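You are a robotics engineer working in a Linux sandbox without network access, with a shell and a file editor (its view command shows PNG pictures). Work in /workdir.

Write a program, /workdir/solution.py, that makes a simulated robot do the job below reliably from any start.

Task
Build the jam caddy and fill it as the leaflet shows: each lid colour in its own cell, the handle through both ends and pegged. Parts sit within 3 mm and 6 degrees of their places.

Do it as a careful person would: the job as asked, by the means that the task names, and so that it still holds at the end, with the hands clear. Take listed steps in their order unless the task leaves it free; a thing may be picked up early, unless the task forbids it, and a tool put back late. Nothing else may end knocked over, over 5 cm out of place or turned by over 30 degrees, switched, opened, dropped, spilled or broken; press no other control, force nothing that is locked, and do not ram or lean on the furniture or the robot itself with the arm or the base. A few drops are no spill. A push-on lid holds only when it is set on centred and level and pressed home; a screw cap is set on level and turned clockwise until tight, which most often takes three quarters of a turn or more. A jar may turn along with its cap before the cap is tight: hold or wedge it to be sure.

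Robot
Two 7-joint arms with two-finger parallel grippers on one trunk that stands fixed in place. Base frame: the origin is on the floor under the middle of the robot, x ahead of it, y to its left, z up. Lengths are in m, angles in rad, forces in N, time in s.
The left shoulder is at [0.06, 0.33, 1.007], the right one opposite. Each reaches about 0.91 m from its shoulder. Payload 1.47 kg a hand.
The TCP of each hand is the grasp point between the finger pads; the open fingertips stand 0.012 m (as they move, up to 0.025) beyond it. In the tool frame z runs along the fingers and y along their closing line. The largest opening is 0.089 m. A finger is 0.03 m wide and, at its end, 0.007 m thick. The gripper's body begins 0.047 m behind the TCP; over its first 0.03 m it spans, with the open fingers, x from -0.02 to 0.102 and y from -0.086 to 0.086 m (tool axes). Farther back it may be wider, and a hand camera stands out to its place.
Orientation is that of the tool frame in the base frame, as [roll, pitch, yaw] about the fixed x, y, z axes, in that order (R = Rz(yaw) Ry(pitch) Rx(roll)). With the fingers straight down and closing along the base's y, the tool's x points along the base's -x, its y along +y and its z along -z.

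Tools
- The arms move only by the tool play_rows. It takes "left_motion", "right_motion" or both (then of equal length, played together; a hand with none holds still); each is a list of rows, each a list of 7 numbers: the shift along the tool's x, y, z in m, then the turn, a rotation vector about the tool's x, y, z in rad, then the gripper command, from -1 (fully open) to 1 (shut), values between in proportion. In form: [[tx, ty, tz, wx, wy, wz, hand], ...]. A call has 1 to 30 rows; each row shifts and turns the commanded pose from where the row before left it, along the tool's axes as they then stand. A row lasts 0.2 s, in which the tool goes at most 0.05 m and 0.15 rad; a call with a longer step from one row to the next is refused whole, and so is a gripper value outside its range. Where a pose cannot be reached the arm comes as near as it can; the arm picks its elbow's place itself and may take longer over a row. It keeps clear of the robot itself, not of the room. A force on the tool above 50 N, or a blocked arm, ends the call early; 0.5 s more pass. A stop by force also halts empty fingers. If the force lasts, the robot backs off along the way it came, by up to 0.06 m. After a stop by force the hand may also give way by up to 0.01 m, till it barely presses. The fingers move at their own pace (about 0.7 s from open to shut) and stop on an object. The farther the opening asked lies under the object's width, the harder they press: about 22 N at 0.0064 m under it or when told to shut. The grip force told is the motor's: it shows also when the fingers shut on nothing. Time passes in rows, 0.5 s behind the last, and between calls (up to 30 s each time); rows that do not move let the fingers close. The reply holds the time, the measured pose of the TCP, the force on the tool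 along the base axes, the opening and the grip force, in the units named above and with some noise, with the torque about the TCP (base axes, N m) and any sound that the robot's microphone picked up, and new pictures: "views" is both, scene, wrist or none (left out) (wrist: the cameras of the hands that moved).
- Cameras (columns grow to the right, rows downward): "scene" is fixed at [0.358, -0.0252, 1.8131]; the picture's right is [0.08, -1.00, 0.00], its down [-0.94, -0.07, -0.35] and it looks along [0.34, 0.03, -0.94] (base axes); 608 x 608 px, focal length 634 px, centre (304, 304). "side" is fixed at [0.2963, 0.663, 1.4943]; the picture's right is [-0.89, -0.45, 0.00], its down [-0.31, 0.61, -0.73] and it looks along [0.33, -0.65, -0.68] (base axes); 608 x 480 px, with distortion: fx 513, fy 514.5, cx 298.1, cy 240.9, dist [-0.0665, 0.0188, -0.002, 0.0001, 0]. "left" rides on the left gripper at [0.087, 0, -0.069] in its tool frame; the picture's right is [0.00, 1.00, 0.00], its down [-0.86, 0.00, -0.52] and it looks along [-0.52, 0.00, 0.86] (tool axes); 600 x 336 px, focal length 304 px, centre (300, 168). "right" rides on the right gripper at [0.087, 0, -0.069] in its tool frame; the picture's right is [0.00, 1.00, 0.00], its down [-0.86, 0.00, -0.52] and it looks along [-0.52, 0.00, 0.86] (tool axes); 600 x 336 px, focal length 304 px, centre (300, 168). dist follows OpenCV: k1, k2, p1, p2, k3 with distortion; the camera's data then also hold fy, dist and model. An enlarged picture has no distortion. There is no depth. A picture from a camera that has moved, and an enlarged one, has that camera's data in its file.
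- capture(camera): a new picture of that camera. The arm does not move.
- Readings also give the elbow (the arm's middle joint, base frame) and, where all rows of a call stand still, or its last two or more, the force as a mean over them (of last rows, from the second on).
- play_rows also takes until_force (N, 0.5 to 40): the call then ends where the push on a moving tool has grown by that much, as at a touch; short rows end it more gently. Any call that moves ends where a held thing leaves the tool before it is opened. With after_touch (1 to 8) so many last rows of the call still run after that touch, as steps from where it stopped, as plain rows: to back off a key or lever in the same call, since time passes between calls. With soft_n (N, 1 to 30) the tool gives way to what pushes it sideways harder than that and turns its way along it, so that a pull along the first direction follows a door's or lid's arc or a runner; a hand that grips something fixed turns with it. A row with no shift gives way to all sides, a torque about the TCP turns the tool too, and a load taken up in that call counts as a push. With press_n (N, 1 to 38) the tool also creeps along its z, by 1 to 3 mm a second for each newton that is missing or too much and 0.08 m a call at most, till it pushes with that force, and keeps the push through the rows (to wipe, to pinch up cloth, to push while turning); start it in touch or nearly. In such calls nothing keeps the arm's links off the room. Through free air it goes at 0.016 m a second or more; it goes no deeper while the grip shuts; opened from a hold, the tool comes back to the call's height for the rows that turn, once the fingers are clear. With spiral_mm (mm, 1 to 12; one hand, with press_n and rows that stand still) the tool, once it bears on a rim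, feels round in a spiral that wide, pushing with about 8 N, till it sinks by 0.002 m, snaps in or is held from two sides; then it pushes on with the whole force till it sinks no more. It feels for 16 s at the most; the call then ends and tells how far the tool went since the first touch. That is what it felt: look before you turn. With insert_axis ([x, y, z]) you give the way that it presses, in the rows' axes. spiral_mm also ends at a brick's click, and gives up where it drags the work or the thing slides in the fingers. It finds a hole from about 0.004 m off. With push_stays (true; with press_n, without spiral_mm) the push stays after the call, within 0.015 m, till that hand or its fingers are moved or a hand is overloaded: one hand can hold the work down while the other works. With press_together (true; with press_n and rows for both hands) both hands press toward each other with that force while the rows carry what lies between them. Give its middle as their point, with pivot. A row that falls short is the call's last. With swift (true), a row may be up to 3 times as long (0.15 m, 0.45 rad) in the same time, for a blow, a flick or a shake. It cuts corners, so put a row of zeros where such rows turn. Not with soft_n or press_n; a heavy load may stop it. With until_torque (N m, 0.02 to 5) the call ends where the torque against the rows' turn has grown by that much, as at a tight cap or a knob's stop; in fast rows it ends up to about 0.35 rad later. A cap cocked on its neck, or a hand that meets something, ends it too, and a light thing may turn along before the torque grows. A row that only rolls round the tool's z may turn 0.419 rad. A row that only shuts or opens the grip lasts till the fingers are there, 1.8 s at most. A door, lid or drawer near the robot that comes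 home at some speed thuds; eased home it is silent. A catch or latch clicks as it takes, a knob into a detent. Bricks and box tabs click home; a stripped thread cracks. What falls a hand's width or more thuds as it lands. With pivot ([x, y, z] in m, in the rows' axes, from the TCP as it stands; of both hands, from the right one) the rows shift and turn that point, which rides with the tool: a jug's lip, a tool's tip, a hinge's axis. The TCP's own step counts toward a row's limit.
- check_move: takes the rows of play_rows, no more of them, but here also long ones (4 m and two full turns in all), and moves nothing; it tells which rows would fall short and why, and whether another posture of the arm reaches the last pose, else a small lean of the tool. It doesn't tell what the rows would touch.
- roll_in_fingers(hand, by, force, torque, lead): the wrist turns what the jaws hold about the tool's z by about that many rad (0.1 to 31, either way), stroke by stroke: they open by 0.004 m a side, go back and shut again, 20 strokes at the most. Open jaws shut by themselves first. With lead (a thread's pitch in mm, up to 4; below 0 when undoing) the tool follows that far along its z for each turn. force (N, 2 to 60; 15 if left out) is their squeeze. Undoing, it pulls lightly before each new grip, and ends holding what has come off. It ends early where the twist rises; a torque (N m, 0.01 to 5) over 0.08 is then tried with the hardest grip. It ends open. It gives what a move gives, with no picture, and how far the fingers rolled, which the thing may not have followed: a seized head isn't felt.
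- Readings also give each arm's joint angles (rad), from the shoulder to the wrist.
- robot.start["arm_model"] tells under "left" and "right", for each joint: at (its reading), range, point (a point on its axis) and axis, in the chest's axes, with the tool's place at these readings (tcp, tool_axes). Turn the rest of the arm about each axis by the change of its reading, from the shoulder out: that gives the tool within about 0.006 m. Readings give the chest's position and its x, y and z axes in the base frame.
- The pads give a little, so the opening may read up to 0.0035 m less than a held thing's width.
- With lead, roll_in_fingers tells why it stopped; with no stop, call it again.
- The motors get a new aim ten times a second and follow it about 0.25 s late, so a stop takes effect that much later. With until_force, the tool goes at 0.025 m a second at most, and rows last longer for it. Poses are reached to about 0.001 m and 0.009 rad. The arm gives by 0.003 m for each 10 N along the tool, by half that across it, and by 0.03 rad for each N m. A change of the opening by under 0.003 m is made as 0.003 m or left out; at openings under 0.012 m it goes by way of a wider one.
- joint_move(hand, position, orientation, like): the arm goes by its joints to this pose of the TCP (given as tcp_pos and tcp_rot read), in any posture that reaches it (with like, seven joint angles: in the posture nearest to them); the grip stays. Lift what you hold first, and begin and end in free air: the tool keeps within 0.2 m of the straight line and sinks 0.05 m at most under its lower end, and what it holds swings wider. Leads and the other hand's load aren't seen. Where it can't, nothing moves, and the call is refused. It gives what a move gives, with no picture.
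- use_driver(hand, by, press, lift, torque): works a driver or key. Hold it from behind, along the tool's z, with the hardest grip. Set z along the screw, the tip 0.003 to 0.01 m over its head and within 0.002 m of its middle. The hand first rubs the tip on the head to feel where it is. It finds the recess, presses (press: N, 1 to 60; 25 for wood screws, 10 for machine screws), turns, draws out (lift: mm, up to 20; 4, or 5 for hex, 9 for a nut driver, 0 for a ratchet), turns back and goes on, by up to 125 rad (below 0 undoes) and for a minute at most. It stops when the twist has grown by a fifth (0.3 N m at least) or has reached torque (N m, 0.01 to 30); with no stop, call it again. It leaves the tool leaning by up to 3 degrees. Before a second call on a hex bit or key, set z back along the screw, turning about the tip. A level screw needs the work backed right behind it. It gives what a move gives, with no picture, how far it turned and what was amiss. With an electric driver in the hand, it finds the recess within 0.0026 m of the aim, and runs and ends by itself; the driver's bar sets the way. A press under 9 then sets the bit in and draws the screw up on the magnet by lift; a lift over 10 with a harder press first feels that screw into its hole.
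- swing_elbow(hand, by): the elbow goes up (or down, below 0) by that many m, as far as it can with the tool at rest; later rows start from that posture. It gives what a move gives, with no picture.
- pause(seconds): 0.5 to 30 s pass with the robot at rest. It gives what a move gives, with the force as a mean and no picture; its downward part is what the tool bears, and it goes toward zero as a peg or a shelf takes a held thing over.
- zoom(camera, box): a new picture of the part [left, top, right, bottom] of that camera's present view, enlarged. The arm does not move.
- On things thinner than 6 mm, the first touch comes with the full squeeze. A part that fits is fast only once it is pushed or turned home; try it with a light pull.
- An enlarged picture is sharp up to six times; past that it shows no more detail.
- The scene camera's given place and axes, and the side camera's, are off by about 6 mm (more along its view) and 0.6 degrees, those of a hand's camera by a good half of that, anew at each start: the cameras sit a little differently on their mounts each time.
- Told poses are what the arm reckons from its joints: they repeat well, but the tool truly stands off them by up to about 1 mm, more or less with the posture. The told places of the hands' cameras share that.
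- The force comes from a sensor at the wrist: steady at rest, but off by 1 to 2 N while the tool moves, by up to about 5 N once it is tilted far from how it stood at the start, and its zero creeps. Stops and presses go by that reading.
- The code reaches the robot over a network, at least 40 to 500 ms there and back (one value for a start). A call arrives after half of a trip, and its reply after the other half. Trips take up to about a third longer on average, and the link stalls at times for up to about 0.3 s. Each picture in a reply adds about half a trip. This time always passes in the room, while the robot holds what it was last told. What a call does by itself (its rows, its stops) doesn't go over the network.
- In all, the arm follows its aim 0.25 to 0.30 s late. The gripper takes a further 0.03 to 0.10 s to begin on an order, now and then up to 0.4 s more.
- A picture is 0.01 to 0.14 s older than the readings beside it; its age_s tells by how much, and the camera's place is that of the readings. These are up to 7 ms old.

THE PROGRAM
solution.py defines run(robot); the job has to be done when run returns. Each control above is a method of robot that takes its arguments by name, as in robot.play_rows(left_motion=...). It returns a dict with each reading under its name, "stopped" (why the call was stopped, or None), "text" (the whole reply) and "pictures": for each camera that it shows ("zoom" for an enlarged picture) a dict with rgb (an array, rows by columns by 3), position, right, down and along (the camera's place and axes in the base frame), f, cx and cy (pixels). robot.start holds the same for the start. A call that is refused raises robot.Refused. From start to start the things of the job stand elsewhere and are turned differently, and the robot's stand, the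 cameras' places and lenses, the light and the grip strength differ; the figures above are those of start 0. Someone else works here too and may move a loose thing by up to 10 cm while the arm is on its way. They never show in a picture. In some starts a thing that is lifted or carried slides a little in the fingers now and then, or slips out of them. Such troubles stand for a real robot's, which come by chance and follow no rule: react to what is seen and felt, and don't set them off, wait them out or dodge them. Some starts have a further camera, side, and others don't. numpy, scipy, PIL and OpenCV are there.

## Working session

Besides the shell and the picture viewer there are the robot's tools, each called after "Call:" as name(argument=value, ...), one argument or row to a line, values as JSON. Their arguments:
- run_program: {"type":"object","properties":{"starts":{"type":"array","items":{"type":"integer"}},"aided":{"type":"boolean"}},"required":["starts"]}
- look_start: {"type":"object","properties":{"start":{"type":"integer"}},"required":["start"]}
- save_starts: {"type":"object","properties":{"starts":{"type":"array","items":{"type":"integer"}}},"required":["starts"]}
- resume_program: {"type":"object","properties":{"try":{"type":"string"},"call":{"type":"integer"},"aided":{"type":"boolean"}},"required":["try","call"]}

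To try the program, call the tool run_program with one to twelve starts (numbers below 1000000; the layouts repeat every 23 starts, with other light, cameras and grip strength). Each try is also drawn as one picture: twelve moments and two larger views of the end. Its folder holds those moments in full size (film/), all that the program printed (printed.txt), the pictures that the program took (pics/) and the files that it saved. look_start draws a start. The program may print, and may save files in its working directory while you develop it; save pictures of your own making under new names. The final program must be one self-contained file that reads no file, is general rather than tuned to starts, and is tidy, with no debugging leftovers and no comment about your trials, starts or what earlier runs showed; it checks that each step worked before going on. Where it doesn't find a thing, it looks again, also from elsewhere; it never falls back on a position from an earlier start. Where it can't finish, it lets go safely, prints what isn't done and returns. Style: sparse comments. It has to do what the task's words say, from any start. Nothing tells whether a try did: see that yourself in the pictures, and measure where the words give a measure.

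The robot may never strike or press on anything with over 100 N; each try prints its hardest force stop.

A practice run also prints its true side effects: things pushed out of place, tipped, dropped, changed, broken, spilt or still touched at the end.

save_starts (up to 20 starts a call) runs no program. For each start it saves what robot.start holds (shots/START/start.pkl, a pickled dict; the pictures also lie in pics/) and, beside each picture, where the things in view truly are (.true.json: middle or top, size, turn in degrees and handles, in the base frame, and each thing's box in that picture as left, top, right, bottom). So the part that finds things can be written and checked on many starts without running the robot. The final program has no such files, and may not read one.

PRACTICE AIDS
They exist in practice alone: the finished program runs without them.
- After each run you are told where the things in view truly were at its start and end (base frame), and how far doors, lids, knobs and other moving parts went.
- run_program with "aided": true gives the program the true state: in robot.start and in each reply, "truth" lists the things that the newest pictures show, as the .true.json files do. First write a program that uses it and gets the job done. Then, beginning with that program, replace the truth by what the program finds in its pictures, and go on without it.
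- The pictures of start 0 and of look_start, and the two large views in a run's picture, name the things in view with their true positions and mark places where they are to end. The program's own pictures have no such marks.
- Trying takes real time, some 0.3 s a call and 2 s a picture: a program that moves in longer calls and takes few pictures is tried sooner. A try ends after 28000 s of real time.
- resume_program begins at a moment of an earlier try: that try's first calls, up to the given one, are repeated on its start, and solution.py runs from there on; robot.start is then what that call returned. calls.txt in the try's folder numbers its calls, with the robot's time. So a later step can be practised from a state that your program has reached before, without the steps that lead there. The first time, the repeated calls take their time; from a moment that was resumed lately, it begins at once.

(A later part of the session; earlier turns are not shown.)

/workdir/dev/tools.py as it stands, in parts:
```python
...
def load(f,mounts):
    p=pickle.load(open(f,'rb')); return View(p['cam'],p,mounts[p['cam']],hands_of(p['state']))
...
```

```bash
cd /workdir && sed -n 370,710p src/5_job.py; cat src/9_dev.py
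```

```text
                return
            _, hand, H = cheapest((-min(40, hand.spare_reach(frame.pose @ H)), hand, H)
                                  for lean in (20, 30, 40, 50) for hand in self.hands if not hand.load
                                  for H in [shift(0, 89.3 * hand.sign, PEAK) @ tool(180, lean)])
            self.park(self.other(hand))
            if self.approach(hand, frame, 7.9, frame.pose @ H, play=37):
                end = shift(*goal[:2, 3], frame.pose[2, 3])
                hand.move(*(T @ inv(frame.pose) @ hand.aim for T in (shift(0.7 * (frame.pose - end)[0, 3]) @ end, end)),
                          stride=12)
                frame.pose = end
                hand.grip(30)
                hand.move(raised(hand.aim, 70))
                hand.grip(OPEN)
                sight(self.rig.look(hand.side), frame, self.world, 30)
        raise Trouble("the frame cannot be brought within reach")

    def take(self, thing):
        """Pick a loose thing up. Returns the hand."""
        for _ in range(5):
            hand, width, T, held = self.choose(thing)
            if self.on_own_side(hand, T):
                self.watch(self.other(hand), thing)
            else:
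                self.park(self.other(hand))
            if self.approach(hand, thing, width, T):
                hand.hold(thing, held)
                if not hand.move(raised(hand.aim, 25), stride=8, guard=12):
                    self.release(hand, None)
                    raise Trouble(f"the {thing.name} is stuck")
                hand.move(hand.within_reach(raised(hand.aim, 50)), stride=20)
                return hand
        raise Trouble(f"the fingers do not get hold of the {thing.name}")

    def hand_over(self, giver, thing):
        """Pass the held thing to the other hand, which takes it from a better side. Returns that hand."""
        taker = self.other(giver)
        M, width, H = self.meeting(giver, thing)
        self.park(taker)
        self.travel(giver, M @ inv(thing.pose))
        taker.grip(width + 16)
        self.travel(taker, M @ H @ shift(z=-90))
        views = [self.rig.look(hand.side) for hand in self.hands]
        views.append(self.rig.look("scene", apply(M, thing.shape.corners)))
        seen = scan(views, thing, self.world, span(6, 1.5), span(12, 1.5), span(6, 1.5), 0, 0, 0)
        settle(views, thing, self.world, [(thing.pose, COARSE), (seen, FINE)], 6 * (2,))
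        T = self.place(thing) @ H
        taker.move(T @ shift(z=-45))
        if not (taker.move(T, guard=4) and taker.pinch(width)):
            taker.move(T @ shift(z=-90))
            self.park(taker)
            raise Trouble(f"the {thing.name} does not pass to the other hand")
        giver.load = None
        taker.hold(thing, inv(H))
        giver.grip(giver.opening + 12)
        giver.move(giver.aim @ shift(z=-90), stride=15)
        self.park(giver)
        giver.grip(OPEN)
        return taker

    def fetch(self, thing):
        """Get the thing into a hand that can set it in. Returns the hand and the goal, spun to suit."""
        hand = self.rig.hands.get(thing.parent) or self.take(thing)
        for _ in range(4):
            cost, goal, _ = self.ending(hand, thing, hand.width, inv(thing.pose))
            if cost < USELESS + 5:
                if not self.on_own_side(hand, hand.pose):
                    self.park(hand)
                self.watch(self.other(hand), thing)
                return hand, goal
            hand = self.hand_over(hand, thing)
        raise Trouble(f"the {thing.name} cannot be turned the right way up")

    # ------------------------------------------------------------ setting in

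    def line_up(self, hand, thing, where, way=-UP, point=(0, 0, 0)):
        """Look and correct until the held thing stands at where(), judged at that point of it."""
        for _ in range(3):
            self.inspect(hand, thing)
            off = apart(thing.shape, self.place(thing), where())
            if off > 2.5:
                hand.move(where() @ inv(thing.pose), guard=5)
            hand.trim(where() @ inv(thing.pose), apply(thing.pose, point), way)
            if off < 4:
                break

    def ease(self, hand, way, lead, across):
        """Feel the held thing past a rim that lies lead ahead; where it catches, try beside."""
        calm, origin = hand.feel(), hand.pose[:3, 3]
        nudges, depth, clear = iter(NUDGES), lead + 2, 0
        while clear < 2:
            arrived = hand.step(way * round(depth - (hand.pose[:3, 3] - origin) @ way), stride=3, guard=3, rest=3)
            if arrived and (calm - hand.force) @ way < 0.7:
                clear, depth = clear + 1, depth + 2
                continue
            nudge = next(nudges, None)
            if nudge is None:
                return False
            back = hand.aim if arrived else shift(*(-2 * way)) @ hand.aim
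            aside = (origin + nudge @ across - hand.pose[:3, 3]) * across.any(0)
            hand.move(back, shift(*aside) @ back)
            clear = -1
        return True

    def seat(self, hand, thing, goal):
        """Lower the held thing into its place. The long divider passes between the ends askew."""
        entry, *rims = RIMS[thing.kind]
        last, swing = SHORT.get(thing.kind, (0, 0, 0))[2], 22 * (thing.kind == "long divider")

        def over(height, angle=0.0):
            return self.place(thing.base) @ raised(goal, height) @ turn(z=angle)

        def level():
            return (inv(over(0)) @ self.place(thing))[2, 3]

        self.travel(hand, self.above(hand, over(entry, swing) @ inv(thing.pose)))
        self.inspect(hand, thing)
        hand.move(over(110 if swing else entry + 20, swing) @ inv(thing.pose))
        hand.move(over(entry + 1, swing) @ inv(thing.pose), guard=5)
        if swing:
            self.inspect(hand, thing)
            hand.move(over(entry + 1) @ inv(thing.pose), guard=5)
        for _ in range(2):
            self.line_up(hand, thing, lambda: over(entry))
            if all(self.ease(hand, -UP, round(level() - rim), SIDEWAYS if rim == NOTCH_Z else LEVEL) for rim in rims):
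                hand.step(UP * (last - level() - (0 if last else 3)), stride=10, guard=6)
                if level() < last + 2.5:
                    return
            hand.step(UP * (entry + 3 - level()), stride=10)
        raise Trouble(f"the {thing.name} does not go in")

    def release(self, hand, parent):
        thing, hand.load = hand.load, None
        self.attach(thing, parent)
        hand.grip(hand.opening + 8)
        hand.move(hand.within_reach(withdrawn(hand.aim, 50)), stride=15)
        hand.grip(OPEN)

    def thread(self, bar):
        """Pass the handle through both ends from the right. Returns the hand."""
        hand, goal = self.right, bar.goal

        def short_by(distance):
            return self.frame.pose @ shift(y=-distance) @ goal

        def to_go():
            return -(inv(self.frame.pose) @ self.place(bar))[1, 3]

        def push(distance, **options):
            return hand.step(self.frame.pose[:3, 1] * distance, stride=5, **options)

        hole = apply(inv(self.place(bar)) @ self.frame.pose, (0, -GABLE_OUT, HOLE_Z)) - bar.shape.middle
        if hand.load or norm(hole[::2]) > 6 or abs(hole[1]) > 119:
            hand, goal = self.fetch(bar)
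            self.travel(hand, short_by(119 + GABLE_OUT + 25) @ inv(bar.pose))
            self.inspect(hand, bar)
        else:
            bar.pose = bar.pose @ self.misfit(bar)[1]
            self.take_end(bar)
            hand.move(short_by(to_go()) @ inv(bar.pose), guard=8)
        tip = apply(inv(goal), (0, 119, HOLE_Z))
        try:
            for face in (119 + GABLE_OUT, 119 - GABLE_IN):
                for attempt in range(4):
                    if to_go() < face - 3:
                        break
                    if attempt == 3:
                        raise Trouble("the handle does not go through")
                    hand.move(short_by(face + 6) @ inv(bar.pose), stride=10, guard=8)
                    self.line_up(hand, bar, lambda: short_by(face + 4), self.frame.pose[:3, 1], tip)
                    if self.ease(hand, self.frame.pose[:3, 1], round(to_go() - face + 2), UPRIGHT):
                        break
                    push(to_go() - face - 6)
        except Trouble:
            if hand.load:
                push(to_go() - 119 - GABLE_OUT - 15, guard=10)
            raise
        room = -GABLE_OUT - 20 - apply(inv(self.frame.pose) @ hand.pose, (0, 0, tip_reach(16)))[1]
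        if room < to_go():
            push(room, guard=8)
            self.release(hand, self.frame)
            self.take_end(bar)
        for _ in range(4):
            push(round(to_go()), guard=10)
            self.inspect(hand, bar)
            if abs(to_go()) < 0.7:
                break
        self.release(hand, self.frame)
        return hand

    def take_end(self, bar):
        """Pinch the right end of the handle where it stands out of the frame."""
        hand = self.right
        self.watch(self.left, bar)
        T = self.place(bar) @ self.misfit(bar)[1] @ turn(z=180) @ grasp(16.0, -2, 115, 10)
        self.travel(hand, raised(T, 40))
        hand.grip(30)
        if not (hand.move(T, guard=6) and hand.pinch(16.0)):
            raise Trouble("the handle's end is not between the fingers")
        hand.hold(bar, inv(hand.pose) @ self.place(bar))

    def press_home(self, hand, peg):
        """Push on the head of a peg that stands in its hole."""
        top = shift(*apply(self.place(peg.base) @ peg.goal, (0, 0, PEG_H)))
        poses = [top @ tool(yaw, lean) @ shift(z=-tip_reach(0)) for lean in (5, 15, 25) for yaw in range(90, 271, 15)]
        _, T = cheapest((self.strain(hand, T, 0, peg) + abs(wrap(heading(T) - heading(hand.aim))) / 90, T) for T in poses)
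        hand.grip(0)
        hand.move(self.above(hand, hand.aim), self.above(hand, T), raised(T, 15))
        hand.move(raised(T, -4), stride=5, guard=12)
        hand.move(hand.within_reach(raised(hand.aim, 50)), stride=15)
        hand.grip(OPEN)
        peg.pose, peg.parent = peg.goal, peg.base

    def set_in(self, thing):
        """Bring a part to its goal from wherever it is, and see that it sits there."""
        if thing not in self.world:
            self.locate(thing)
        off = self.misfit(thing)[0] if thing.parent is None else np.inf
        if off > IN_PLACE:
            hand = self.left
            if thing.kind == "handle":
                hand = self.thread(thing)
            elif not (thing.kind == "peg" and off < 12):
                hand, goal = self.fetch(thing)
                self.seat(hand, thing, goal)
                self.release(hand, thing.base)
            if thing.kind == "peg":
                self.press_home(hand, thing)
            self.watch(self.other(hand), thing)
            self.inspect(hand, thing)
            if self.misfit(thing)[0] > IN_PLACE:
                raise Trouble(f"the {thing.name} does not sit in its place")
        thing.pose = thing.pose @ self.misfit(thing)[1]
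        self.attach(thing, self.frame)
        self.done.append(thing)

    # ------------------------------------------------------------ the whole

    def prepare(self):
        """Find everything, fetch the frame, and list the parts with their goals in the leaflet's order."""
        things, halves = self.survey()
        plan = self.read_leaflet()
        self.draw_frame_near()
        for hand in sorted(self.hands, key=lambda hand: -hand.pose[0, 3]):
            self.calibrate(hand)
        self.calibrate_scene(halves)
        for thing in things:
            if thing not in self.world:
                self.locate(thing)
        things.sort(key=lambda thing: thing.pose[0, 3])
        parts = []

        def add(name, base, goal):
            thing = next(t for t in things if t.name == name and t not in parts)
            thing.base, thing.goal = base, goal
            parts.append(thing)
            return thing

        for side in BOTH:
            add("slat", self.frame, shift(side * SLAT_X, 0, FLOOR))
        spine = add("long divider", self.frame, shift(z=FLOOR))
        for side in BOTH:
            add("short divider", spine, shift(y=-side * NOTCH_Y) @ turn(z=90))
        for (row, column), colour in plan.items():
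            add(f"{colour} jar", self.frame, shift((2 * row - 1) * CELL_X, (column - 1) * CELL_Y, FLOOR))
        bar = add("handle", self.frame, shift(z=HOLE_Z - 8))
        for side in BOTH:
            add("peg", bar, shift(0, side * PEG_Y, 16 - PEG_SHAFT))
        self.parts, self.workplace = parts, self.frame.pose

    def clear_hands(self):
        """Note what has fallen, and take both hands up and out of the way."""
        for thing in [t for t in self.world if t.parent and t not in (*self.done, self.left.load, self.right.load)]:
            self.lose(thing)
        for hand in sorted(self.hands, key=lambda hand: hand.pose[2, 3]):
            if not hand.load:
                hand.grip(max(hand.opening + 8, 20))
            if hand.pose[0, 3] > 500 and not hand.move(self.above(hand, hand.aim), guard=10):
                raise Trouble(f"the {hand.side} hand does not come free")
            self.park(hand)
            if not hand.load:
                hand.grip(OPEN)

    def set_down(self, hand):
        """Put what the hand holds on a free spot of the board."""
        thing = hand.load
        corners = apply(self.place(thing), thing.shape.corners)
        foot = np.r_[corners.mean(0)[:2], corners[:, 2].min()]
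        spots = apply(self.board.pose, [(x, y * hand.sign, 0) for x in range(-220, 0, 20) for y in range(140, 400, 30)])
        _, T = cheapest((self.strain(hand, T, hand.opening + 8, thing)
                         + sum(max(0, 15 - gap(thing.shape, T @ thing.pose, o.shape, self.place(o)))
                               for o in self.world if o not in (thing, self.board)), T)
                        for T in (shift(*(spot - foot)) @ hand.aim for spot in spots))
        self.travel(hand, raised(T, 30))
        hand.move(raised(T, -5), guard=4)
        self.release(hand, None)

    def insist(self, step, *arguments):
        for attempts_left in range(5, -1, -1):
            try:
                if attempts_left < 5:
                    self.clear_hands()
                    if self.parts:
                        self.check_frame()
                return step(*arguments)
            except Trouble as trouble:
                if not attempts_left:
                    raise
                print(f"Trying again: {trouble}.")

    def finish(self):
        """Leave nothing in the hands, and the hands clear."""
        for hand in self.hands:
            try:
                if hand.load:
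                    self.clear_hands()
                    self.set_down(hand)
            except Trouble:
                if hand.load:
                    self.release(hand, None)
        self.clear_hands()

    def run(self):
        try:
            self.insist(self.prepare)
            for part in self.parts:
                self.insist(self.set_in, part)
            print("The caddy is built and filled.")
        except Exception as error:
            names = [part.name for part in self.parts if part not in self.done] or ["every part"]
            print(f"Not done, because {error}. Still to be set in: {', '.join(names)}.")
        try:
            self.finish()
        except Trouble as trouble:
            print(f"The hands are not clear: {trouble}.")


def run(robot):
    Job(robot).run()


# ================= dev hooks =================
import pickle, re, sys, time, copy, traceback
np.set_printoptions(precision=2, suppress=True, linewidth=200)
LOG = open("log.txt", "w", buffering=1) if not sys.modules.get("tools") else sys.stdout
TXT = open("texts.txt", "w", buffering=1) if not sys.modules.get("tools") else None
N = {"call": 0, "fit": 0, "view": 0, "t0": time.time()}
def log(*a): print(*a, file=LOG)
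def p4(T): return f"({T[0,3]:.1f},{T[1,3]:.1f},{T[2,3]:.1f} h{heading(T):.2f} t{tilt(T):.1f})"
_call = Rig.call
def call(self, name, **k):
    r = _call(self, name, **k); N["call"] += 1
    if name not in ("capture", "zoom"):
        h = self.hands[k.get("hand") or ("left" if "left_motion" in k else "right")]
        snd = [l for l in r["text"].split("\n") if re.match(r"\s*(sound|heard|micro|note|warn)", l, re.I)]
        log(f"  #{N['call']} {name[:5]} {h.side[0]} {p4(h.pose)} w{h.opening:.1f} F{h.force} sp{h.spare_reach(h.pose):.0f} j7 {h.joints[6]:.1f} ey{h.elbow[1]:.0f}",
            k.get("until_force", ""), (r["stopped"] or "")[:75], r.get("heard") or "")
        N["text"] = r["text"]; TXT.write(f"#{N['call']} {sorted(set(r) - set(self.robot.start))} {r['text']}\n")
    return r
Rig.call = call
_look = Rig.look
def look(self, *a, **k):
    v = _look(self, *a, **k); N["view"] += 1; v.id = N["view"]; return v
Rig.look = look
def strip(v):
    return dict(camera=v.camera, rgb=cv2.imencode(".png", v.rgb)[1], told=v.told, f=v.f, centre=v.centre, hands=v.hands, cream=v.cream, mount=v.mount.pose, nudge=v.nudge)
def dump(name, views, world, **more):
    idx = {id(t): i for i, t in enumerate(world)}
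    W = [(t.kind, t.pose, t.colour, idx.get(id(t.parent), t.parent) if isinstance(t.parent, Thing) else t.parent, [k for k, s in HOLDERS.items() if s is t.shape]) for t in world]
    pickle.dump(dict(views=[strip(v) for v in views], world=W, **more), open(name + ".pkl", "wb"))
_fit = fit
QUIET = [0]
def fit(views, used, world, free, reaches=FINE):
    if QUIET[0]: return _fit(views, used, world, free, reaches)
    N["fit"] += 1; before = {t: t.pose for t in used}
    dump(f"fit{N['fit']:03d}", views, world, used=[world.index(t) for t in used if t in world], reaches=reaches,
         free=[(("thing", world.index(k)) if isinstance(k, Thing) else ("view", views.index(k)) if isinstance(k, View) else ("mount", [v.camera for v in views if v.mount is k][0]), s) for k, s in free.items()])
    out = _fit(views, used, world, free, reaches)
    log(f" fit{N['fit']}", *[f"{t.name} {out[t][0]:.2f}/{out[t][1]} d{untwist(inv(before[t]) @ t.pose)}" for t in used],
        *[f"mount {untwist(k.pose)}" for k in free if isinstance(k, Mount)], "nudge", *[f"{norm(k.nudge[:3,3]):.2f}" for k in free if isinstance(k, View)])
    return out
_settle = settle
def settle(views, thing, world, starts, spread):
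    QUIET[0] += 1; b = starts[0][0]
    try: r = _settle(views, thing, world, starts, spread)
    finally: QUIET[0] -= 1
    N["settled"] = r
    if apart(thing.shape, b, thing.pose) > 1.5 and not N.get("sighting"): log(f" settle {thing.name} {r[0]:.2f} {r[1]:.2f} d{untwist(inv(b) @ thing.pose)}")
    return r
_sight = sight
def sight(view, thing, world, reach=0):
    if view.camera != "scene": dump(f"sight{view.id:03d}", [view], world, used=[world.index(thing)])
    N["sighting"] = 1; b = thing.pose; ok = _sight(view, thing, world, reach); N["sighting"] = 0
    log(f" sight{view.id} {thing.name} r{reach} {ok} {N['settled'][0]:.2f} {N['settled'][1]:.2f} {p4(thing.pose)} moved {apart(thing.shape, b, thing.pose):.1f}"); return ok
_carve = carve
def carve(views, thing, world, centre):
    dump(f"carve{views[-1].id:03d}", views, world + [thing], used=[len(world)], centre=centre)
    b = _carve(views, thing, world, centre); log(f" carve{views[-1].id} {thing.name} at {centre} -> {len(b)}", b.mean(0) if len(b) else ""); return b
def traced(name):
    f = getattr(Job, name)
    def g(self, *a, **k):
        log(f"{name} {' '.join(x.name if isinstance(x, Thing) else x.side for x in a if isinstance(x, (Thing, Hand)))} [call {N['call']}, {time.time() - N['t0']:.0f}s]")
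        r = f(self, *a, **k)
        if name == "choose": log("   ->", r[0].side, r[1], p4(r[2]), "held", untwist(r[3]))
        if name == "set_in": log("   => ", a[0].name, p4(a[0].pose), f"misfit {self.misfit(a[0])[0]:.1f}")
        if name == "locate": log("   found ", a[0].name, p4(a[0].pose))
        if name == "line_up": log("   lined", untwist(inv(a[2]()) @ self.place(a[1])))
        if name == "ease": log("   eased", r)
        return r
    setattr(Job, name, g)
for n in "survey draw_frame_near calibrate calibrate_scene seat release set_in choose thread take_end press_home line_up ease locate hand_over clear_hands check_frame set_down finish".split():
    traced(n)
def tinit(self, *a): log("TROUBLE", *a); Exception.__init__(self, *a)
Trouble.__init__ = tinit
_insist = Job.insist
def insist(self, step, *a):
    try: return _insist(self, step, *a)
    except Exception:
        log(traceback.format_exc()[-900:]); dump("end", [self.rig.look(c) for c in ("scene", "left", "right")], self.world); raise
Job.insist = insist


# ---- injected drops (recovery practice)
import os, json, glob
PLAN = {}
_init = Job.__init__
def init(self, robot):
    _init(self, robot); N["job"] = self
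    if os.path.exists("/workdir/dev/drops.json") and not sys.modules.get("tools"):
        D = json.load(open("/workdir/dev/drops.json")); key = np.round(robot.start["left_tcp_pos"], 3)
        n = min(D["keys"], key=lambda k: norm(np.array(D["keys"][k]) - np.r_[robot.start["left_tcp_pos"], robot.start["right_tcp_pos"]]))
        PLAN.update(D["plans"].get(n, {})); log("PLAN", n, PLAN)
Job.__init__ = init
_play = Hand.play
def play(self, steps, guard=None):
    job = N["job"]; t = self.load
    i = str(job.parts.index(t)) if t in job.parts else None
    if i in PLAN.get("drop", {}) and not guard and np.abs(steps).max() > 0:
        left = PLAN["drop"][i]
        if left >= len(steps): PLAN["drop"][i] = left - len(steps)
        else:
            del PLAN["drop"][i]; wide = float(np.clip(1 - 2 * (self.opening + 10) / OPEN, -1, 1))
            rows = [[*map(float, s[:3] / 1000), *map(float, np.radians(s[3:])), self.command if k < left else wide] for k, s in enumerate(list(steps[:left + 2]) + [np.zeros(6)])]
            self.rig.call("play_rows", **{f"{self.side}_motion": rows[-30:]}); self.command = wide
            self.aim, self.load = self.pose, None
            log("DROP", t.name, p4(job.place(t))); raise Trouble(f"the {t.name} has slipped from the fingers")
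    return _play(self, steps, guard)
Hand.play = play
_call2 = Rig.call
def call2(self, name, **k):
    r = _call2(self, name, **k)
    if r.get("truth"): N["truth"] = r["truth"]
    return r
Rig.call = call2
_carve2 = carve
def carve(views, thing, world, centre):
    key = {"red": "strawb", "orange": "apricot", "purple": "plum", "green": "goose", "blue": "blueb", "yellow": "lemon"}.get(thing.colour, thing.kind)
    T = N.get("truth") or []
    try:
        T = T.get("things", T) if isinstance(T, dict) else T
        log("  truth", [(t.get("centre"), t.get("yaw"), t.get("tilt"), t.get("foot_top_z")) for t in T if key in t["name"]])
    except Exception: log("  truth?", str(T)[:300])
    return _carve2(views, thing, world, centre)
_insist2 = Job.insist
def insist2(self, step, *a):
    if a and PLAN:
        i = self.parts.index(a[0])
        if i in PLAN.get("skip", []) or (a[0].base is not self.frame and a[0].base not in self.done): return log("SKIP", a[0].name)
        try: return _insist2(self, step, *a)
        except Exception as e:
            log("GAVEUP", a[0].name, e)
            try: self.finish()
            except Exception as e: log("finish failed", e)
    else: return _insist2(self, step, *a)
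Job.insist = insist2
```

```bash
cd /workdir && cat dev/tools.py dev/sim.py dev/cv.py dev/tr.sh dev/lg.sh dev/ed.py dev/mkdrops.py dev/show.py dev/kin.py; cat build.sh; ls runs/017_start15 | head -20
```

```text
import sys,pickle; sys.path.insert(0,'/workdir/dev')
from sol import *
np.set_printoptions(precision=2,suppress=True,linewidth=170)
def hands_of(st):
    out={}
    for h in ('left','right'):
        T=shift(*np.array(st[h+'_tcp_pos'])*1000); T[:3,:3]=Rotation.from_euler('xyz',st[h+'_tcp_rot']).as_matrix()
        out[h]=(T,st[h+'_width']*1000)
    return out
def load(f,mounts):
    p=pickle.load(open(f,'rb')); return View(p['cam'],p,mounts[p['cam']],hands_of(p['state']))
def overlay(v,used,world,hand=False):
    im=v.rgb.copy()
    if hand:
        for s,T in v.hand_shapes():
            for o in v.outlines(s,T): cv2.polylines(im,[o.astype(np.int32)],True,(0,255,255),1)
    for t in used:
        k,X,uv,n,sc,w=v.edges(t,world)
        if len(k)==0: continue
        off,c=v.nearest_edge(uv,n,np.maximum(.7*sc,1.5))
        for a,o,cc,s in zip(uv,off,c,sc):
            cv2.circle(im,(int(a[0]*16),int(a[1]*16)),10,(0,255,0) if abs(o/s)<max(.4,.6/s) and cc>.05 else (255,0,255),-1,cv2.LINE_AA,4)
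    return im
def mosaic(ims,cols,out='/tmp/v.png'):
    h=max(i.shape[0] for i in ims); w=max(i.shape[1] for i in ims)
    ims=[cv2.copyMakeBorder(i,0,h-i.shape[0],0,w-i.shape[1],0) for i in ims]
    while len(ims)%cols: ims.append(ims[0]*0)
    cv2.imwrite(out,np.vstack([np.hstack(ims[i:i+cols]) for i in range(0,len(ims),cols)])[...,::-1])
def restore(f):
    d=pickle.load(open(f,'rb')); mounts={}; views=[]
    for s in d['views']:
        m=mounts.setdefault(s['camera'],Mount()); m.pose=s['mount']; T=s['told']
        p=dict(rgb=cv2.imdecode(s['rgb'],1),position=T[:3,3]/1000,right=T[:3,0],down=T[:3,1],along=T[:3,2],f=s['f'],cx=s['centre'][0]+.5,cy=s['centre'][1]+.5)
        v=View(s['camera'],p,m,s['hands'],s['cream']); v.nudge=s['nudge']; views.append(v)
    W=[Thing(k,p,c,HOLDERS[h[0]] if h else None,par) for k,p,c,par,h in d['world']]
    for t in W:
        if isinstance(t.parent,int): t.parent=W[t.parent]
    used=[W[i] for i in d.get('used',[])]
    free={(W[k] if a=='thing' else views[k] if a=='view' else mounts[k]):s for (a,k),s in d.get('free',[])}
    return views,used,W,free,d.get('reaches')
class FakeRobot:
    def __init__(s,n): s.start=pickle.load(open(f'/workdir/shots/{n}/start.pkl','rb'))
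def job_from(f,start=0):
    V,U,W,free,re=restore(f); job=Job(FakeRobot(start)); job.world=W
    job.frame=[t for t in W if t.kind=='frame'][0]; job.board=W[0]
    for h,(T,o) in V[0].hands.items(): H=job.rig.hands[h]; H.pose=H.aim=T; H.opening=o
    return job,V,U,W
from tools import *
import json,sol,time
sol.log=lambda *a:None
NAMES={'caddy frame':('frame','wood',64),'side slat':('slat','paint',17),'long divider':('long divider','pine',17),'short divider':('short divider','pine',17),'handle bar':('handle','wood',8),'peg':('peg','pink',20),
 'strawberry jam jar':('jar','red',29),'apricot jam jar':('jar','orange',29),'plum jam jar':('jar','purple',29),'gooseberry jam jar':('jar','green',29),'blueberry jam jar':('jar','blue',29),'lemon jam jar':('jar','yellow',29)}
def model(cx,cy,a):
    """synthetic job with frame dragged near"""
    job=Job(FakeRobot(0)); C=shift(cx,cy,731)@turn(z=a); job.board=Thing('board',C@shift(60),'cream')
    job.frame=f=Thing('frame',shift(*(job.board.pose@WORKPLACE)[:3,3]),'wood'); P=[]
    def add(k,c,x,y,base,goal):
        t=Thing(k,C@shift(x,y,RESTING.get(k,0)),c); t.base,t.goal=base,goal; P.append(t); return t
    add('slat','paint',-150,300,f,shift(SLAT_X,0,8)); add('slat','paint',-95,300,f,shift(-SLAT_X,0,8)); s=add('long divider','pine',-37,300,f,shift(z=8))
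    add('short divider','pine',22,370,s,shift(y=-NOTCH_Y)@turn(z=90)); add('short divider','pine',22,225,s,shift(y=NOTCH_Y)@turn(z=90))
    spots=[(x,y) for x in (-145,-60) for y in (-210,-295,-380)]; np.random.shuffle(spots)
    for (r,c),col,xy in zip(itertools.product(range(2),range(3)),LIDS,spots): add('jar',col,*xy,f,shift((2*r-1)*CELL_X,(c-1)*CELL_Y,8))
    b=add('handle','wood',20,-290,f,shift(z=HOLE_Z-8))
    for sd,x in ((1,-145),(-1,-75)): add('peg','pink',x,160,b,shift(0,sd*PEG_Y,16-PEG_SHAFT))
    job.world=[job.board,f]+P+[Thing('holder',t.pose,shape=HOLDERS[t.kind]) for t in P if t.kind in HOLDERS]; job.parts=P
    return job
if __name__=='__main__':
  for cx,cy,a in ((746,-77,3),(746,61,-3),(713,-77,-3),(713,61,3)):
    job=model(cx,cy,a); out=[]; t0=time.time()
    job.travel=lambda h,T: setattr(h,'pose',T)
    for t in job.parts:
        try: h,w,T,held=job.choose(t)
        except Trouble as e: print(e); continue
        c,G,_=job.ending(h,t,w,inv(held)); o=job.other(h); job.watch(o,t); E=job.place(t.base)@G@inv(held)
        g=min(gap(hand_at(89),raised(E,z),hand_at(89),o.pose) for z in (0,50,100))
        out.append(f'{t.kind[:4]}:{h.side[0]} y{heading(T)%360:.0f}>{heading(E)%360:.0f} l{180-tilt(E):.0f} c{job.strain(h,T,w+16,t):.1f}/{c:.1f} g{g:.0f} b{o.wrist_bend(o.pose):.0f}')
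        t.pose,t.parent=t.goal,t.base
    print(cx,cy,a,round(time.time()-t0),' | '.join(out))
from tools import *
# cv.py scale RUN:N ... : the views of carve dumps, with the colour map below if 'm'
z=float(sys.argv[1]); ims=[]
for a in sys.argv[2:]:
    run,n,*m=a.split(':'); V,U,W,_,_=restore(f'/workdir/runs/{run}/carve{int(n):03d}.pkl')
    for lay in ([0,1] if m else [0]):
      for v in (V[:-1]+V[:1])[:4]+V[-1:]:
        im=v.rgb if lay==0 else np.dstack([v.colour(U[0].colour)*255]*3).astype(np.uint8)
        k=z*336/im.shape[0]; ims.append(cv2.resize(im,None,fx=k,fy=k,interpolation=cv2.INTER_AREA))
mosaic(ims,5)
#!/bin/bash
# tr.sh RUN [from-pattern] [N]: story of the recoveries
grep -A100000 -m1 -E "${2:-DROP}" /workdir/runs/$1/log.txt | grep -E "DROP|TROUBLE|found|carve|truth|hand_over|GAVEUP|=>|   ->| sight.*False|^take_end|set_down" | sed -E 's/ +/ /g; s/\[ /[/g; s/ \]/]/g; s/ held.*//; s/\[call.*//' | cut -c1-150 | head -${3:-40}
#!/bin/bash
# lg.sh RUN FROM_PATTERN [N lines]: compact log
grep -A${3:-60} -m1 -E "$2" /workdir/runs/$1/log.txt | sed -E 's/ +/ /g; s/play_ //; s/ sp[-0-9]+ j7 [-0-9.]+ ey[-0-9]+//; s/\[ /[/g; s/ \]/]/g; s/stopped in row [0-9]+ \((left|right) hand\)/STOP/; s/: the force on the tool changed.*//' | cut -c1-200
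def sub(f,*pairs):
    f='/workdir/src/'+f; s=open(f).read()
    for a,b in pairs:
        assert s.count(a)==1,(f,a,s.count(a))
        s=s.replace(a,b)
    open(f,'w').write(s)
def between(f,a,b,new):
    f='/workdir/src/'+f; s=open(f).read(); i=s.index(a); j=s.index(b,i); open(f,'w').write(s[:i]+new+s[j:])
"""mkdrops.py 'start:part@row,part@row/skip,skip' ...   parts: 0,1 slats 2 long 3,4 short 5-10 jars 11 handle 12,13 pegs"""
import sys,json,pickle,glob,os
keys={}
for f in glob.glob('/workdir/shots/*/start.pkl'):
    s=pickle.load(open(f,'rb')); keys[f.split('/')[-2]]=list(s['left_tcp_pos'])+list(s['right_tcp_pos'])
plans={}
for a in sys.argv[1:]:
    n,r=a.split(':'); d,_,sk=r.partition('/')
    skip=[]
    for x in filter(None,sk.split(',')):
        lo,_,hi=x.partition('-'); skip+=range(int(lo),int(hi or lo)+1)
    plans[n]=dict(drop={x.split('@')[0]:int(x.split('@')[1]) for x in d.split(',') if x},skip=skip)
json.dump(dict(keys=keys,plans=plans),open('/workdir/dev/drops.json','w'))
print(len(keys),len({tuple(v) for v in keys.values()}))
from tools import *
import glob
run=sys.argv[1]; ims=[]; z=float(sys.argv[2])
for n in sys.argv[3:]:
    f=f'/workdir/runs/{run}/'+(f'fit{int(n):03d}.pkl' if n.isdigit() else f'sight{int(n[1:]):03d}.pkl')
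    V,U,W,free,re=restore(f)
    if re: print(n,[(t.name,round(a,2),b) for t,(a,b) in fit(V,U,W,free,re).items()])
    for v in V:
        im=cv2.resize(v.rgb,None,fx=z,fy=z,interpolation=cv2.INTER_CUBIC)
        for t in U:
            k,X,uv,nn,sc,w=v.edges(t,W)
            if len(k)==0: continue
            off,c=v.nearest_edge(uv,nn,np.maximum(.7*sc,1.5))
            for a,o,cc,s in zip((uv+.5)*z-.5,off,c,sc):
                cv2.circle(im,(int(a[0]*16),int(a[1]*16)),10,(0,255,0) if abs(o/s)<max(.4,.6/s) and cc>.05 else (255,0,255),-1,cv2.LINE_AA,4)
        cv2.putText(im,n+v.camera[0],(3,15),0,.55,(255,255,0),2); ims.append(im)
mosaic(ims,2 if z>1.2 else 3 if z>.8 else 4)
import pickle, numpy as np
from scipy.spatial.transform import Rotation as Rot
d=pickle.load(open('/workdir/shots/0/start.pkl','rb'))
M=d['arm_model']; CH=np.array(d['chest position'])
def fk(side,q,all=False):
    m=M[side]; P=np.array(m['point']); A=np.array(m['axis']); A/=np.linalg.norm(A,axis=1)[:,None]
    R=np.eye(3); t=np.zeros(3); pts=[]; axs=[]
    for i in range(7):
        pts.append(R@P[i]+t+CH); axs.append(R@A[i])
        r=Rot.from_rotvec(A[i]*(q[i]-m['at'][i])).as_matrix()
        t=R@(P[i]-r@P[i])+t; R=R@r
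    p=R@np.array(m['tcp'])+t+CH; Rt=R@np.array(m['tool_axes']).T
    return (p,Rt,np.array(pts),np.array(axs)) if all else (p,Rt)
if __name__=='__main__':
    for s in ['left','right']:
        p,R,pts,axs=fk(s,M[s]['at'],True)
        print(p,np.round(R,3)); print(np.round(pts,4))
        print('upper',np.linalg.norm(pts[3]-pts[1]),'fore',np.linalg.norm(pts[4]-pts[3]),'wrist in tool',R.T@(pts[4]-p))
#!/bin/bash
cd /workdir; cat src/[1-8]_*.py > solution.py
if [ "$1" = dev ]; then cat src/9_dev.py >> solution.py; fi
cp solution.py dev/sol.py
calls.txt
end.pkl
film
film.png
log.txt
pics
printed.txt
solution.py
texts.txt
```

View /workdir/start0/pics/000_scene.png

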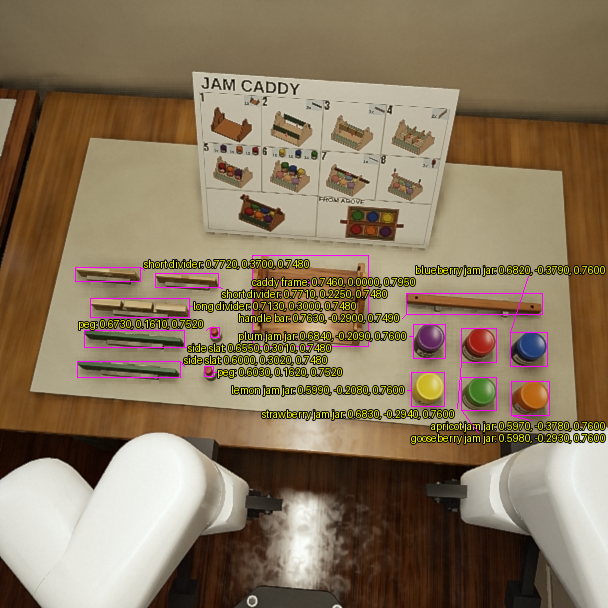

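```bash
cd /workdir && head -30 runs/017_start15/log.txt | cut -c1-200; python3 - <<'E'
import pickle,glob,numpy as np
for n in list(range(20))+list(range(23,43)):
    s=pickle.load(open(f'shots/{n}/start.pkl','rb'))
    print(n,*[f"{h[0]} {np.round(np.array(s[h+'_tcp_pos'])*1000).astype(int)} j{np.round(s[h+'_joint angles'],1)} e{np.round(np.array(s[h+'_elbow'])*1000).astype(int)[1:]}" for h in ('left','right')]) if n<20 else 0
print(s['arm_model']['right']['range'])
E
```

```text
PLAN 15 {'drop': {'11': 5, '12': 14, '13': 7}, 'skip': [0, 1, 2, 3, 4, 5, 6, 7, 8, 9, 10]}
survey  [call 0, 0s]
  #1 swing r (566.0,-283.2,1004.9 h0.09 t179.9) w88.9 F[0. 0. 0.] sp152 j7 -2.9 ey-362   
  #2 play_ r (546.3,-268.6,995.6 h32.64 t179.7) w88.9 F[-0.2  0.1 -0.1] sp173 j7 -3.1 ey-480  stopped in row 7 (right hand): the arm was blocked; the commanded pose is n 
TROUBLE the right arm has met something
clear_hands  [call 2, 5s]
  #3 play_ r (546.3,-269.2,995.1 h32.52 t179.7) w88.9 F[0.03 0.27 0.11] sp173 j7 -3.1 ey-479   
  #4 play_ r (546.3,-269.0,995.1 h32.52 t179.7) w88.9 F[0.03 0.26 0.11] sp173 j7 -3.1 ey-479 10  
  #5 swing r (546.3,-269.1,995.1 h32.52 t179.7) w88.9 F[0.  0.4 0.1] sp173 j7 -3.1 ey-479   
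  #6 play_ r (546.3,-269.3,995.9 h32.81 t179.6) w88.9 F[-0.1  0.   0. ] sp172 j7 -3.1 ey-480  stopped in row 3 (right hand): the arm was blocked (forearm on something ou 
TROUBLE the right arm has met something
clear_hands  [call 6, 12s]
  #7 play_ r (546.0,-268.6,995.5 h32.92 t179.6) w88.9 F[0.09 0.06 0.06] sp173 j7 -3.1 ey-481   
  #8 play_ r (546.0,-268.6,995.5 h32.92 t179.6) w88.9 F[0.1  0.04 0.05] sp173 j7 -3.1 ey-481 10  
  #9 swing r (546.0,-268.6,995.5 h32.92 t179.6) w88.9 F[0.  0.1 0. ] sp173 j7 -3.1 ey-481   
  #10 play_ r (546.0,-256.2,997.4 h33.49 t179.0) w88.9 F[ 0.2 -0.1 -0.2] sp172 j7 -3.1 ey-477  stopped in row 3 (right hand): the arm was blocked (forearm on something ou 
TROUBLE the right arm has met something
clear_hands  [call 10, 20s]
  #11 play_ r (545.9,-256.1,997.4 h33.49 t179.1) w88.9 F[-0.01  0.06  0.11] sp172 j7 -3.1 ey-478   
  #12 play_ r (545.9,-256.1,997.4 h33.49 t179.1) w88.9 F[0.01 0.03 0.1 ] sp172 j7 -3.1 ey-478 10  
  #13 swing r (545.9,-256.1,997.4 h33.49 t179.1) w88.9 F[-0.1  0.2  0.1] sp172 j7 -3.1 ey-478   
  #14 play_ r (544.3,-255.5,997.1 h35.62 t178.7) w88.9 F[ 0.  -0.1  0. ] sp173 j7 -3.1 ey-485  stopped in row 3 (right hand): the arm was blocked; the commanded pose is n 
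TROUBLE the right arm has met something
clear_hands  [call 14, 25s]
  #15 play_ r (544.3,-255.6,997.0 h35.62 t178.7) w88.9 F[ 0.07  0.03 -0.02] sp173 j7 -3.1 ey-485   
  #16 play_ r (544.3,-255.6,997.0 h35.62 t178.7) w88.9 F[ 0.06  0.01 -0.05] sp173 j7 -3.1 ey-485 10  
  #17 swing r (544.3,-255.6,997.0 h35.62 t178.7) w88.9 F[ 0.1  0.2 -0.1] sp173 j7 -3.1 ey-485   
  #18 play_ r (544.8,-241.3,998.9 h36.82 t178.2) w88.9 F[0. 0. 0.] sp172 j7 -3.0 ey-483  stopped in row 3 (right hand): the arm was blocked; the commanded pose is n 
TROUBLE the right arm has met something
clear_hands  [call 18, 32s]
0 l [ 381   90 1062] j[ 0.9 -0.3 -0.2  2.  -0.1  1.4 -2.4] e[ 358 1303] r [ 405 -224 1092] j[ 1.2 -0.5 -0.6  2.1 -0.3  1.5 -2.5] e[-444 1282]
1 l [ 443  137 1001] j[ 0.7 -0.2 -0.2  2.1 -0.   1.2 -2.6] e[ 336 1304] r [ 384 -258 1062] j[ 0.9 -0.6 -0.5  2.2 -0.3  1.5 -2.6] e[-450 1274]
2 l [ 434  160 1056] j[ 0.7 -0.2 -0.2  2.  -0.1  1.3 -2.7] e[ 352 1304] r [ 525 -225  991] j[-1.2  0.4  1.6  1.9 -0.4  1.3 -2.6] e[-421 1276]
3 l [ 385   71 1086] j[ 0.7 -0.2 -0.   1.9 -0.   1.4 -2.5] e[ 337 1304] r [ 457 -361 1064] j[-1.1 -0.4  0.8  2.   0.3  1.4  2.8] e[-234 1289]
4 l [ 386   65 1071] j[ 0.7 -0.2  0.   2.   0.   1.4 -2.5] e[ 333 1305] r [ 384 -258 1092] j[ 0.9 -0.6 -0.5  2.1 -0.3  1.5 -2.6] e[-447 1276]
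5 l [ 377  105 1090] j[ 0.8 -0.3 -0.1  2.  -0.   1.4 -2.5] e[ 361 1302] r [ 406 -222 1086] j[ 1.1 -0.5 -0.6  2.1 -0.3  1.5 -2.5] e[-442 1282]
6 l [ 454   90 1033] j[ 0.5 -0.1  0.1  1.9  0.   1.3 -2.6] e[ 311 1303] r [ 424 -186 1083] j[ 1.4 -0.5 -0.8  2.  -0.4  1.5 -2.4] e[-440 1283]
7 l [ 388   52 1069] j[ 0.6 -0.2  0.1  1.9  0.   1.4 -2.5] e[ 324 1305] r [ 448 -340 1029] j[-1.  -0.5  0.8  2.2  0.3  1.3  2.8] e[-228 1286]
8 l [ 461   42 1007] j[ 0.4  0.1  0.2  1.9 -0.   1.2 -2.5] e[ 292 1297] r [ 412 -340 1064] j[-1.1 -0.7  0.8  2.1  0.5  1.5  2.6] e[-168 1255]
9 l [ 457   72 1011] j[ 0.5 -0.   0.1  1.9  0.   1.2 -2.6] e[ 303 1301] r [ 435 -316 1050] j[ 0.9 -0.5 -0.7  2.1 -0.3  1.4 -2.8] e[-428 1286]
10 l [ 444  129 1050] j[ 1.  -0.2 -0.5  2.  -0.1  1.3 -2.6] e[ 350 1303] r [ 378 -266 1060] j[ 0.9 -0.6 -0.5  2.2 -0.3  1.5 -2.6] e[-455 1270]
11 l [ 383   82 1086] j[ 0.7 -0.2 -0.   2.   0.   1.4 -2.5] e[ 341 1304] r [ 452 -267 1027] j[ 1.2 -0.4 -0.8  2.1 -0.3  1.3 -2.7] e[-432 1287]
12 l [ 395  549 1082] j[-0.6 -0.3 -0.   2.  -0.   1.4  2.6] e[ 317 1304] r [ 460 -344 1048] j[-1.2 -0.5  0.9  2.1  0.4  1.4  2.7] e[-208 1279]
13 l [ 495  607 1005] j[ 0.1  0.2 -0.7  1.8  0.1  1.2  2.5] e[ 355 1289] r [ 433 -302 1028] j[ 1.  -0.5 -0.7  2.2 -0.3  1.3 -2.8] e[-439 1282]
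14 l [ 450  108 1057] j[ 0.5 -0.1  0.   1.9  0.   1.3 -2.6] e[ 318 1304] r [ 411 -341 1068] j[-1.1 -0.7  0.8  2.1  0.5  1.5  2.6] e[-169 1255]
15 l [ 474  639 1002] j[-0.6  0.1 -0.1  1.8  0.   1.2  2.5] e[ 384 1290] r [ 566 -283 1005] j[-1.1  0.6  1.5  1.8 -0.6  1.4 -2.6] e[-452 1254]
16 l [ 448  116 1048] j[ 0.5 -0.1  0.   1.9  0.   1.3 -2.6] e[ 321 1304] r [ 411 -212 1038] j[ 1.1 -0.5 -0.6  2.2 -0.3  1.4 -2.6] e[-430 1287]
17 l [ 389   43 1065] j[ 0.6 -0.1  0.1  1.9  0.   1.4 -2.4] e[ 321 1304] r [ 385 -326 1096] j[-1.1 -0.8  0.7  2.1  0.4  1.6  2.7] e[-165 1249]
18 l [ 447  120 1046] j[ 0.9 -0.1 -0.4  2.  -0.1  1.3 -2.6] e[ 338 1304] r [ 361 -152 1092] j[ 1.  -0.5 -0.4  2.1 -0.2  1.5 -2.4] e[-415 1291]
19 l [ 450  108 1053] j[ 0.5 -0.1  0.   1.9  0.   1.3 -2.6] e[ 319 1304] r [ 428 -176 1080] j[ 1.5 -0.5 -0.8  2.  -0.3  1.5 -2.4] e[-431 1286]
[[-3.05433, 3.05433], [-2.02458, 2.05949], [-3.05433, 3.05433], [-0.05236, 3.15905], [-3.05433, 3.05433], [-1.65806, 3.10669], [-3.05433, 3.05433]]
```

```bash
cd /workdir && grep -n -E "TROUBLE|DROP|GAVEUP" runs/017_start11/log.txt | head -20; grep -B14 -A12 -m1 "has met something" runs/017_start11/log.txt | cut -c1-190
```

```text
310:DROP orange jar (561.6,-69.9,883.5 h147.13 t0.1)
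311:TROUBLE the orange jar has slipped from the fingers
436:TROUBLE the orange jar is not to be found
532:TROUBLE the orange jar is not to be seen
629:TROUBLE the left arm has met something
639:TROUBLE the left hand does not get where it is sent
649:TROUBLE the left hand does not get where it is sent
669:GAVEUP orange jar the left hand does not get where it is sent
680:TROUBLE the left hand does not get where it is sent
735:DROP yellow jar (569.8,-220.3,883.8 h51.51 t0.1)
736:TROUBLE the yellow jar has slipped from the fingers
749:TROUBLE the left hand does not get where it is sent
759:TROUBLE the left hand does not get where it is sent
769:TROUBLE the left hand does not get where it is sent
779:TROUBLE the left hand does not get where it is sent
789:TROUBLE the left hand does not get where it is sent
809:GAVEUP yellow jar the left hand does not get where it is sent
820:TROUBLE the left hand does not get where it is sent
836:DROP blue jar (633.5,-171.8,885.0 h145.96 t0.4)
837:TROUBLE the blue jar has slipped from the fingers
  #600 play_ l (626.3,114.5,915.0 h90.11 t138.3) w88.3 F[ 0.   0.1 -0.3] sp150 j7 -1.9 ey293   
  #602 play_ l (631.6,12.3,913.0 h100.13 t179.8) w88.3 F[-0.2  0.  -0.1] sp51 j7 -1.0 ey192   
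  #604 play_ l (606.5,45.2,913.9 h179.90 t159.7) w88.3 F[-0.2  0.2 -0.3] sp166 j7 0.4 ey191   
  #606 play_ l (628.5,54.8,913.1 h-104.81 t169.9) w88.3 F[-0.6  0.5 -1. ] sp64 j7 1.5 ey140   
  #608 play_ l (400.3,149.0,913.8 h90.10 t179.7) w88.3 F[0.  0.3 0. ] sp304 j7 -0.9 ey390   
  #609 swing l (400.1,148.7,913.4 h90.10 t179.7) w88.3 F[-0.4  0.2 -0.4] sp304 j7 -1.0 ey362   
  #610 joint l (399.8,150.2,849.7 h90.10 t180.0) w88.3 F[-0.1  0.2 -0.3] sp328 j7 -1.1 ey319   
  truth [([0.149, -0.123, 0.069], -120.0, 90, [0.036, 0.101])]
 carve226 orange jar at [626.07  44.76 756.  ] -> 936 [626.24 -82.77 783.24]
 settle orange jar 0.51 0.55 d[ 25.15 -27.6  -78.22 -18.73 -90.06 -26.65]
   found  orange jar (590.8,-74.0,776.3 h2.18 t89.7)
choose orange jar [call 611, 3241s]
   -> left 46.0 (609.6,-63.1,783.4 h0.54 t123.5) held [ 19.    -0.    12.65  69.28 -69.28 -69.28]
  #612 play_ l (609.9,-0.8,895.1 h-0.05 t123.8) w88.8 F[0.  0.5 0.3] sp163 j7 -2.5 ey488  stopped in row 24 (left hand): the force on the tool passed its limit at 50 
TROUBLE the left arm has met something
clear_hands  [call 612, 3280s]
  #613 play_ r (399.9,-150.0,850.1 h-90.22 t179.8) w88.8 F[ 0.39  0.23 -1.59] sp327 j7 -1.1 ey-319   
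  #614 play_ r (399.9,-150.0,850.1 h-90.22 t179.8) w88.8 F[ 0.41  0.25 -1.58] sp327 j7 -1.1 ey-319   
  #615 play_ l (609.6,-0.9,895.4 h-0.05 t123.7) w88.3 F[-0.21  0.35  0.11] sp163 j7 -2.5 ey489   
  #616 play_ l (609.3,-1.1,914.6 h0.00 t123.6) w88.3 F[-0.3  0.1 -0.8] sp163 j7 -2.4 ey489 10  
  #617 swing l (609.6,-0.1,913.5 h0.00 t123.6) w88.3 F[-0.3  0.4 -0.6] sp162 j7 -2.9 ey457   
  #618 play_ l (565.6,30.6,913.0 h-55.61 t134.9) w88.3 F[ 0.   0.6 -0.6] sp33 j7 -3.1 ey320   
  #619 play_ l (565.5,30.6,913.7 h-55.61 t134.9) w88.3 F[-0.1  0.3 -0.5] sp33 j7 -3.1 ey321   
  #620 swing l (565.2,30.2,913.9 h-55.61 t135.0) w88.3 F[-0.3  0.1 -0.5] sp33 j7 -3.1 ey321   
TROUBLE the left hand does not get where it is sent
clear_hands  [call 620, 3309s]
  #621 play_ r (399.8,-149.9,850.1 h-90.22 t179.8) w88.8 F[ 0.24  0.34 -1.45] sp327 j7 -1.1 ey-319   
```

```bash
cd /workdir && grep -B3 -A3 -m3 "does not get where" runs/017_start11/log.txt | cut -c1-170; echo; grep -B12 -A3 -m1 "does not match" runs/017_start9/log.txt | cut -c1-220
```

```text
  #618 play_ l (565.6,30.6,913.0 h-55.61 t134.9) w88.3 F[ 0.   0.6 -0.6] sp33 j7 -3.1 ey320   
  #619 play_ l (565.5,30.6,913.7 h-55.61 t134.9) w88.3 F[-0.1  0.3 -0.5] sp33 j7 -3.1 ey321   
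  #620 swing l (565.2,30.2,913.9 h-55.61 t135.0) w88.3 F[-0.3  0.1 -0.5] sp33 j7 -3.1 ey321   
TROUBLE the left hand does not get where it is sent
clear_hands  [call 620, 3309s]
  #621 play_ r (399.8,-149.9,850.1 h-90.22 t179.8) w88.8 F[ 0.24  0.34 -1.45] sp327 j7 -1.1 ey-319   
  #622 play_ r (399.8,-149.9,850.1 h-90.22 t179.8) w88.8 F[ 0.23  0.36 -1.45] sp327 j7 -1.1 ey-319   
--
  #626 play_ l (563.9,30.8,914.2 h-56.00 t135.4) w88.3 F[-0.2  0.2 -0.5] sp33 j7 -3.1 ey321   
  #627 play_ l (563.4,29.7,914.2 h-56.45 t135.5) w88.3 F[-0.2  0.  -0.4] sp35 j7 -3.1 ey322   
  #628 swing l (563.4,29.7,914.2 h-56.39 t135.5) w88.3 F[-0.3  0.2 -0.2] sp35 j7 -3.1 ey322   
TROUBLE the left hand does not get where it is sent
Traceback (most recent call last):
  File "solution.py", line 1681, in insist
    try: return _insist(self, step, *a)
--
    self.travel(hand, self.above(hand, T))
    ~~~~~~~~~~~^^^^^^^^^^^^^^^^^^^^^^^^^^^
  File "solution.py", line 1087, in travel
    raise Trouble(f"the {hand.side} hand does not get where it is sent")
<run_path>.Trouble: the left hand does not get where it is sent

GAVEUP orange jar the left hand does not get where it is sent

  #14 play_ l (622.3,23.9,859.5 h-179.74 t159.8) w8.2 F[1.4 0.5 1.1] sp151 j7 0.6 ey199   
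  #15 play_ l (621.7,23.4,858.9 h-179.74 t159.9) w29.6 F[0.24 0.19 0.64] sp151 j7 0.6 ey198   
  #16 play_ l (622.0,23.4,928.5 h-179.74 t159.9) w29.6 F[-0.3 -0.1 -0.3] sp137 j7 0.6 ey216   
  #17 play_ l (622.2,23.0,929.1 h-179.68 t159.8) w88.4 F[-0.27 -0.11  0.05] sp137 j7 0.6 ey216   
 sight7 frame r30 True 0.88 0.67 (622.6,-68.3,731.7 h0.32 t0.0) moved 3.1
calibrate left [call 18, 60s]
  #19 play_ l (623.1,0.6,947.4 h90.01 t137.9) w88.4 F[0.3 0.  0. ] sp126 j7 -1.6 ey301   
  #21 play_ l (607.8,-85.4,918.8 h100.13 t179.6) w88.4 F[-0.2 -0.1 -0.2] sp18 j7 -0.7 ey174   
  #23 play_ l (603.9,-67.8,913.6 h179.92 t159.8) w88.4 F[-0.3  0.1  0. ] sp102 j7 0.7 ey177   
  #25 play_ l (612.4,-51.3,923.9 h-104.84 t169.9) w88.4 F[-0.3 -0.2 -0.1] sp16 j7 1.9 ey145   
 fit1 frame 0.13/3468 d[-2.19 -1.1  -0.02 -0.    0.    0.56] mount [-0.1   2.74  2.56  0.08 -0.01 -0.55] nudge
 fit2 frame 0.13/3462 d[ 0.06 -0.01 -0.01 -0.    0.    0.29] mount [ 0.27  2.81  2.55  0.09 -0.07 -0.84] nudge 0.09 0.03 0.14 0.12
TROUBLE the frame does not match its pictures
clear_hands  [call 26, 86s]
  #27 play_ r (400.0,-149.9,849.9 h-89.99 t179.8) w88.7 F[ 0.08 -0.08 -0.05] sp329 j7 -1.1 ey-321   
  #28 play_ r (400.0,-149.9,849.9 h-89.99 t179.8) w88.7 F[ 0.11 -0.07 -0.08] sp328 j7 -1.1 ey-321   
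```

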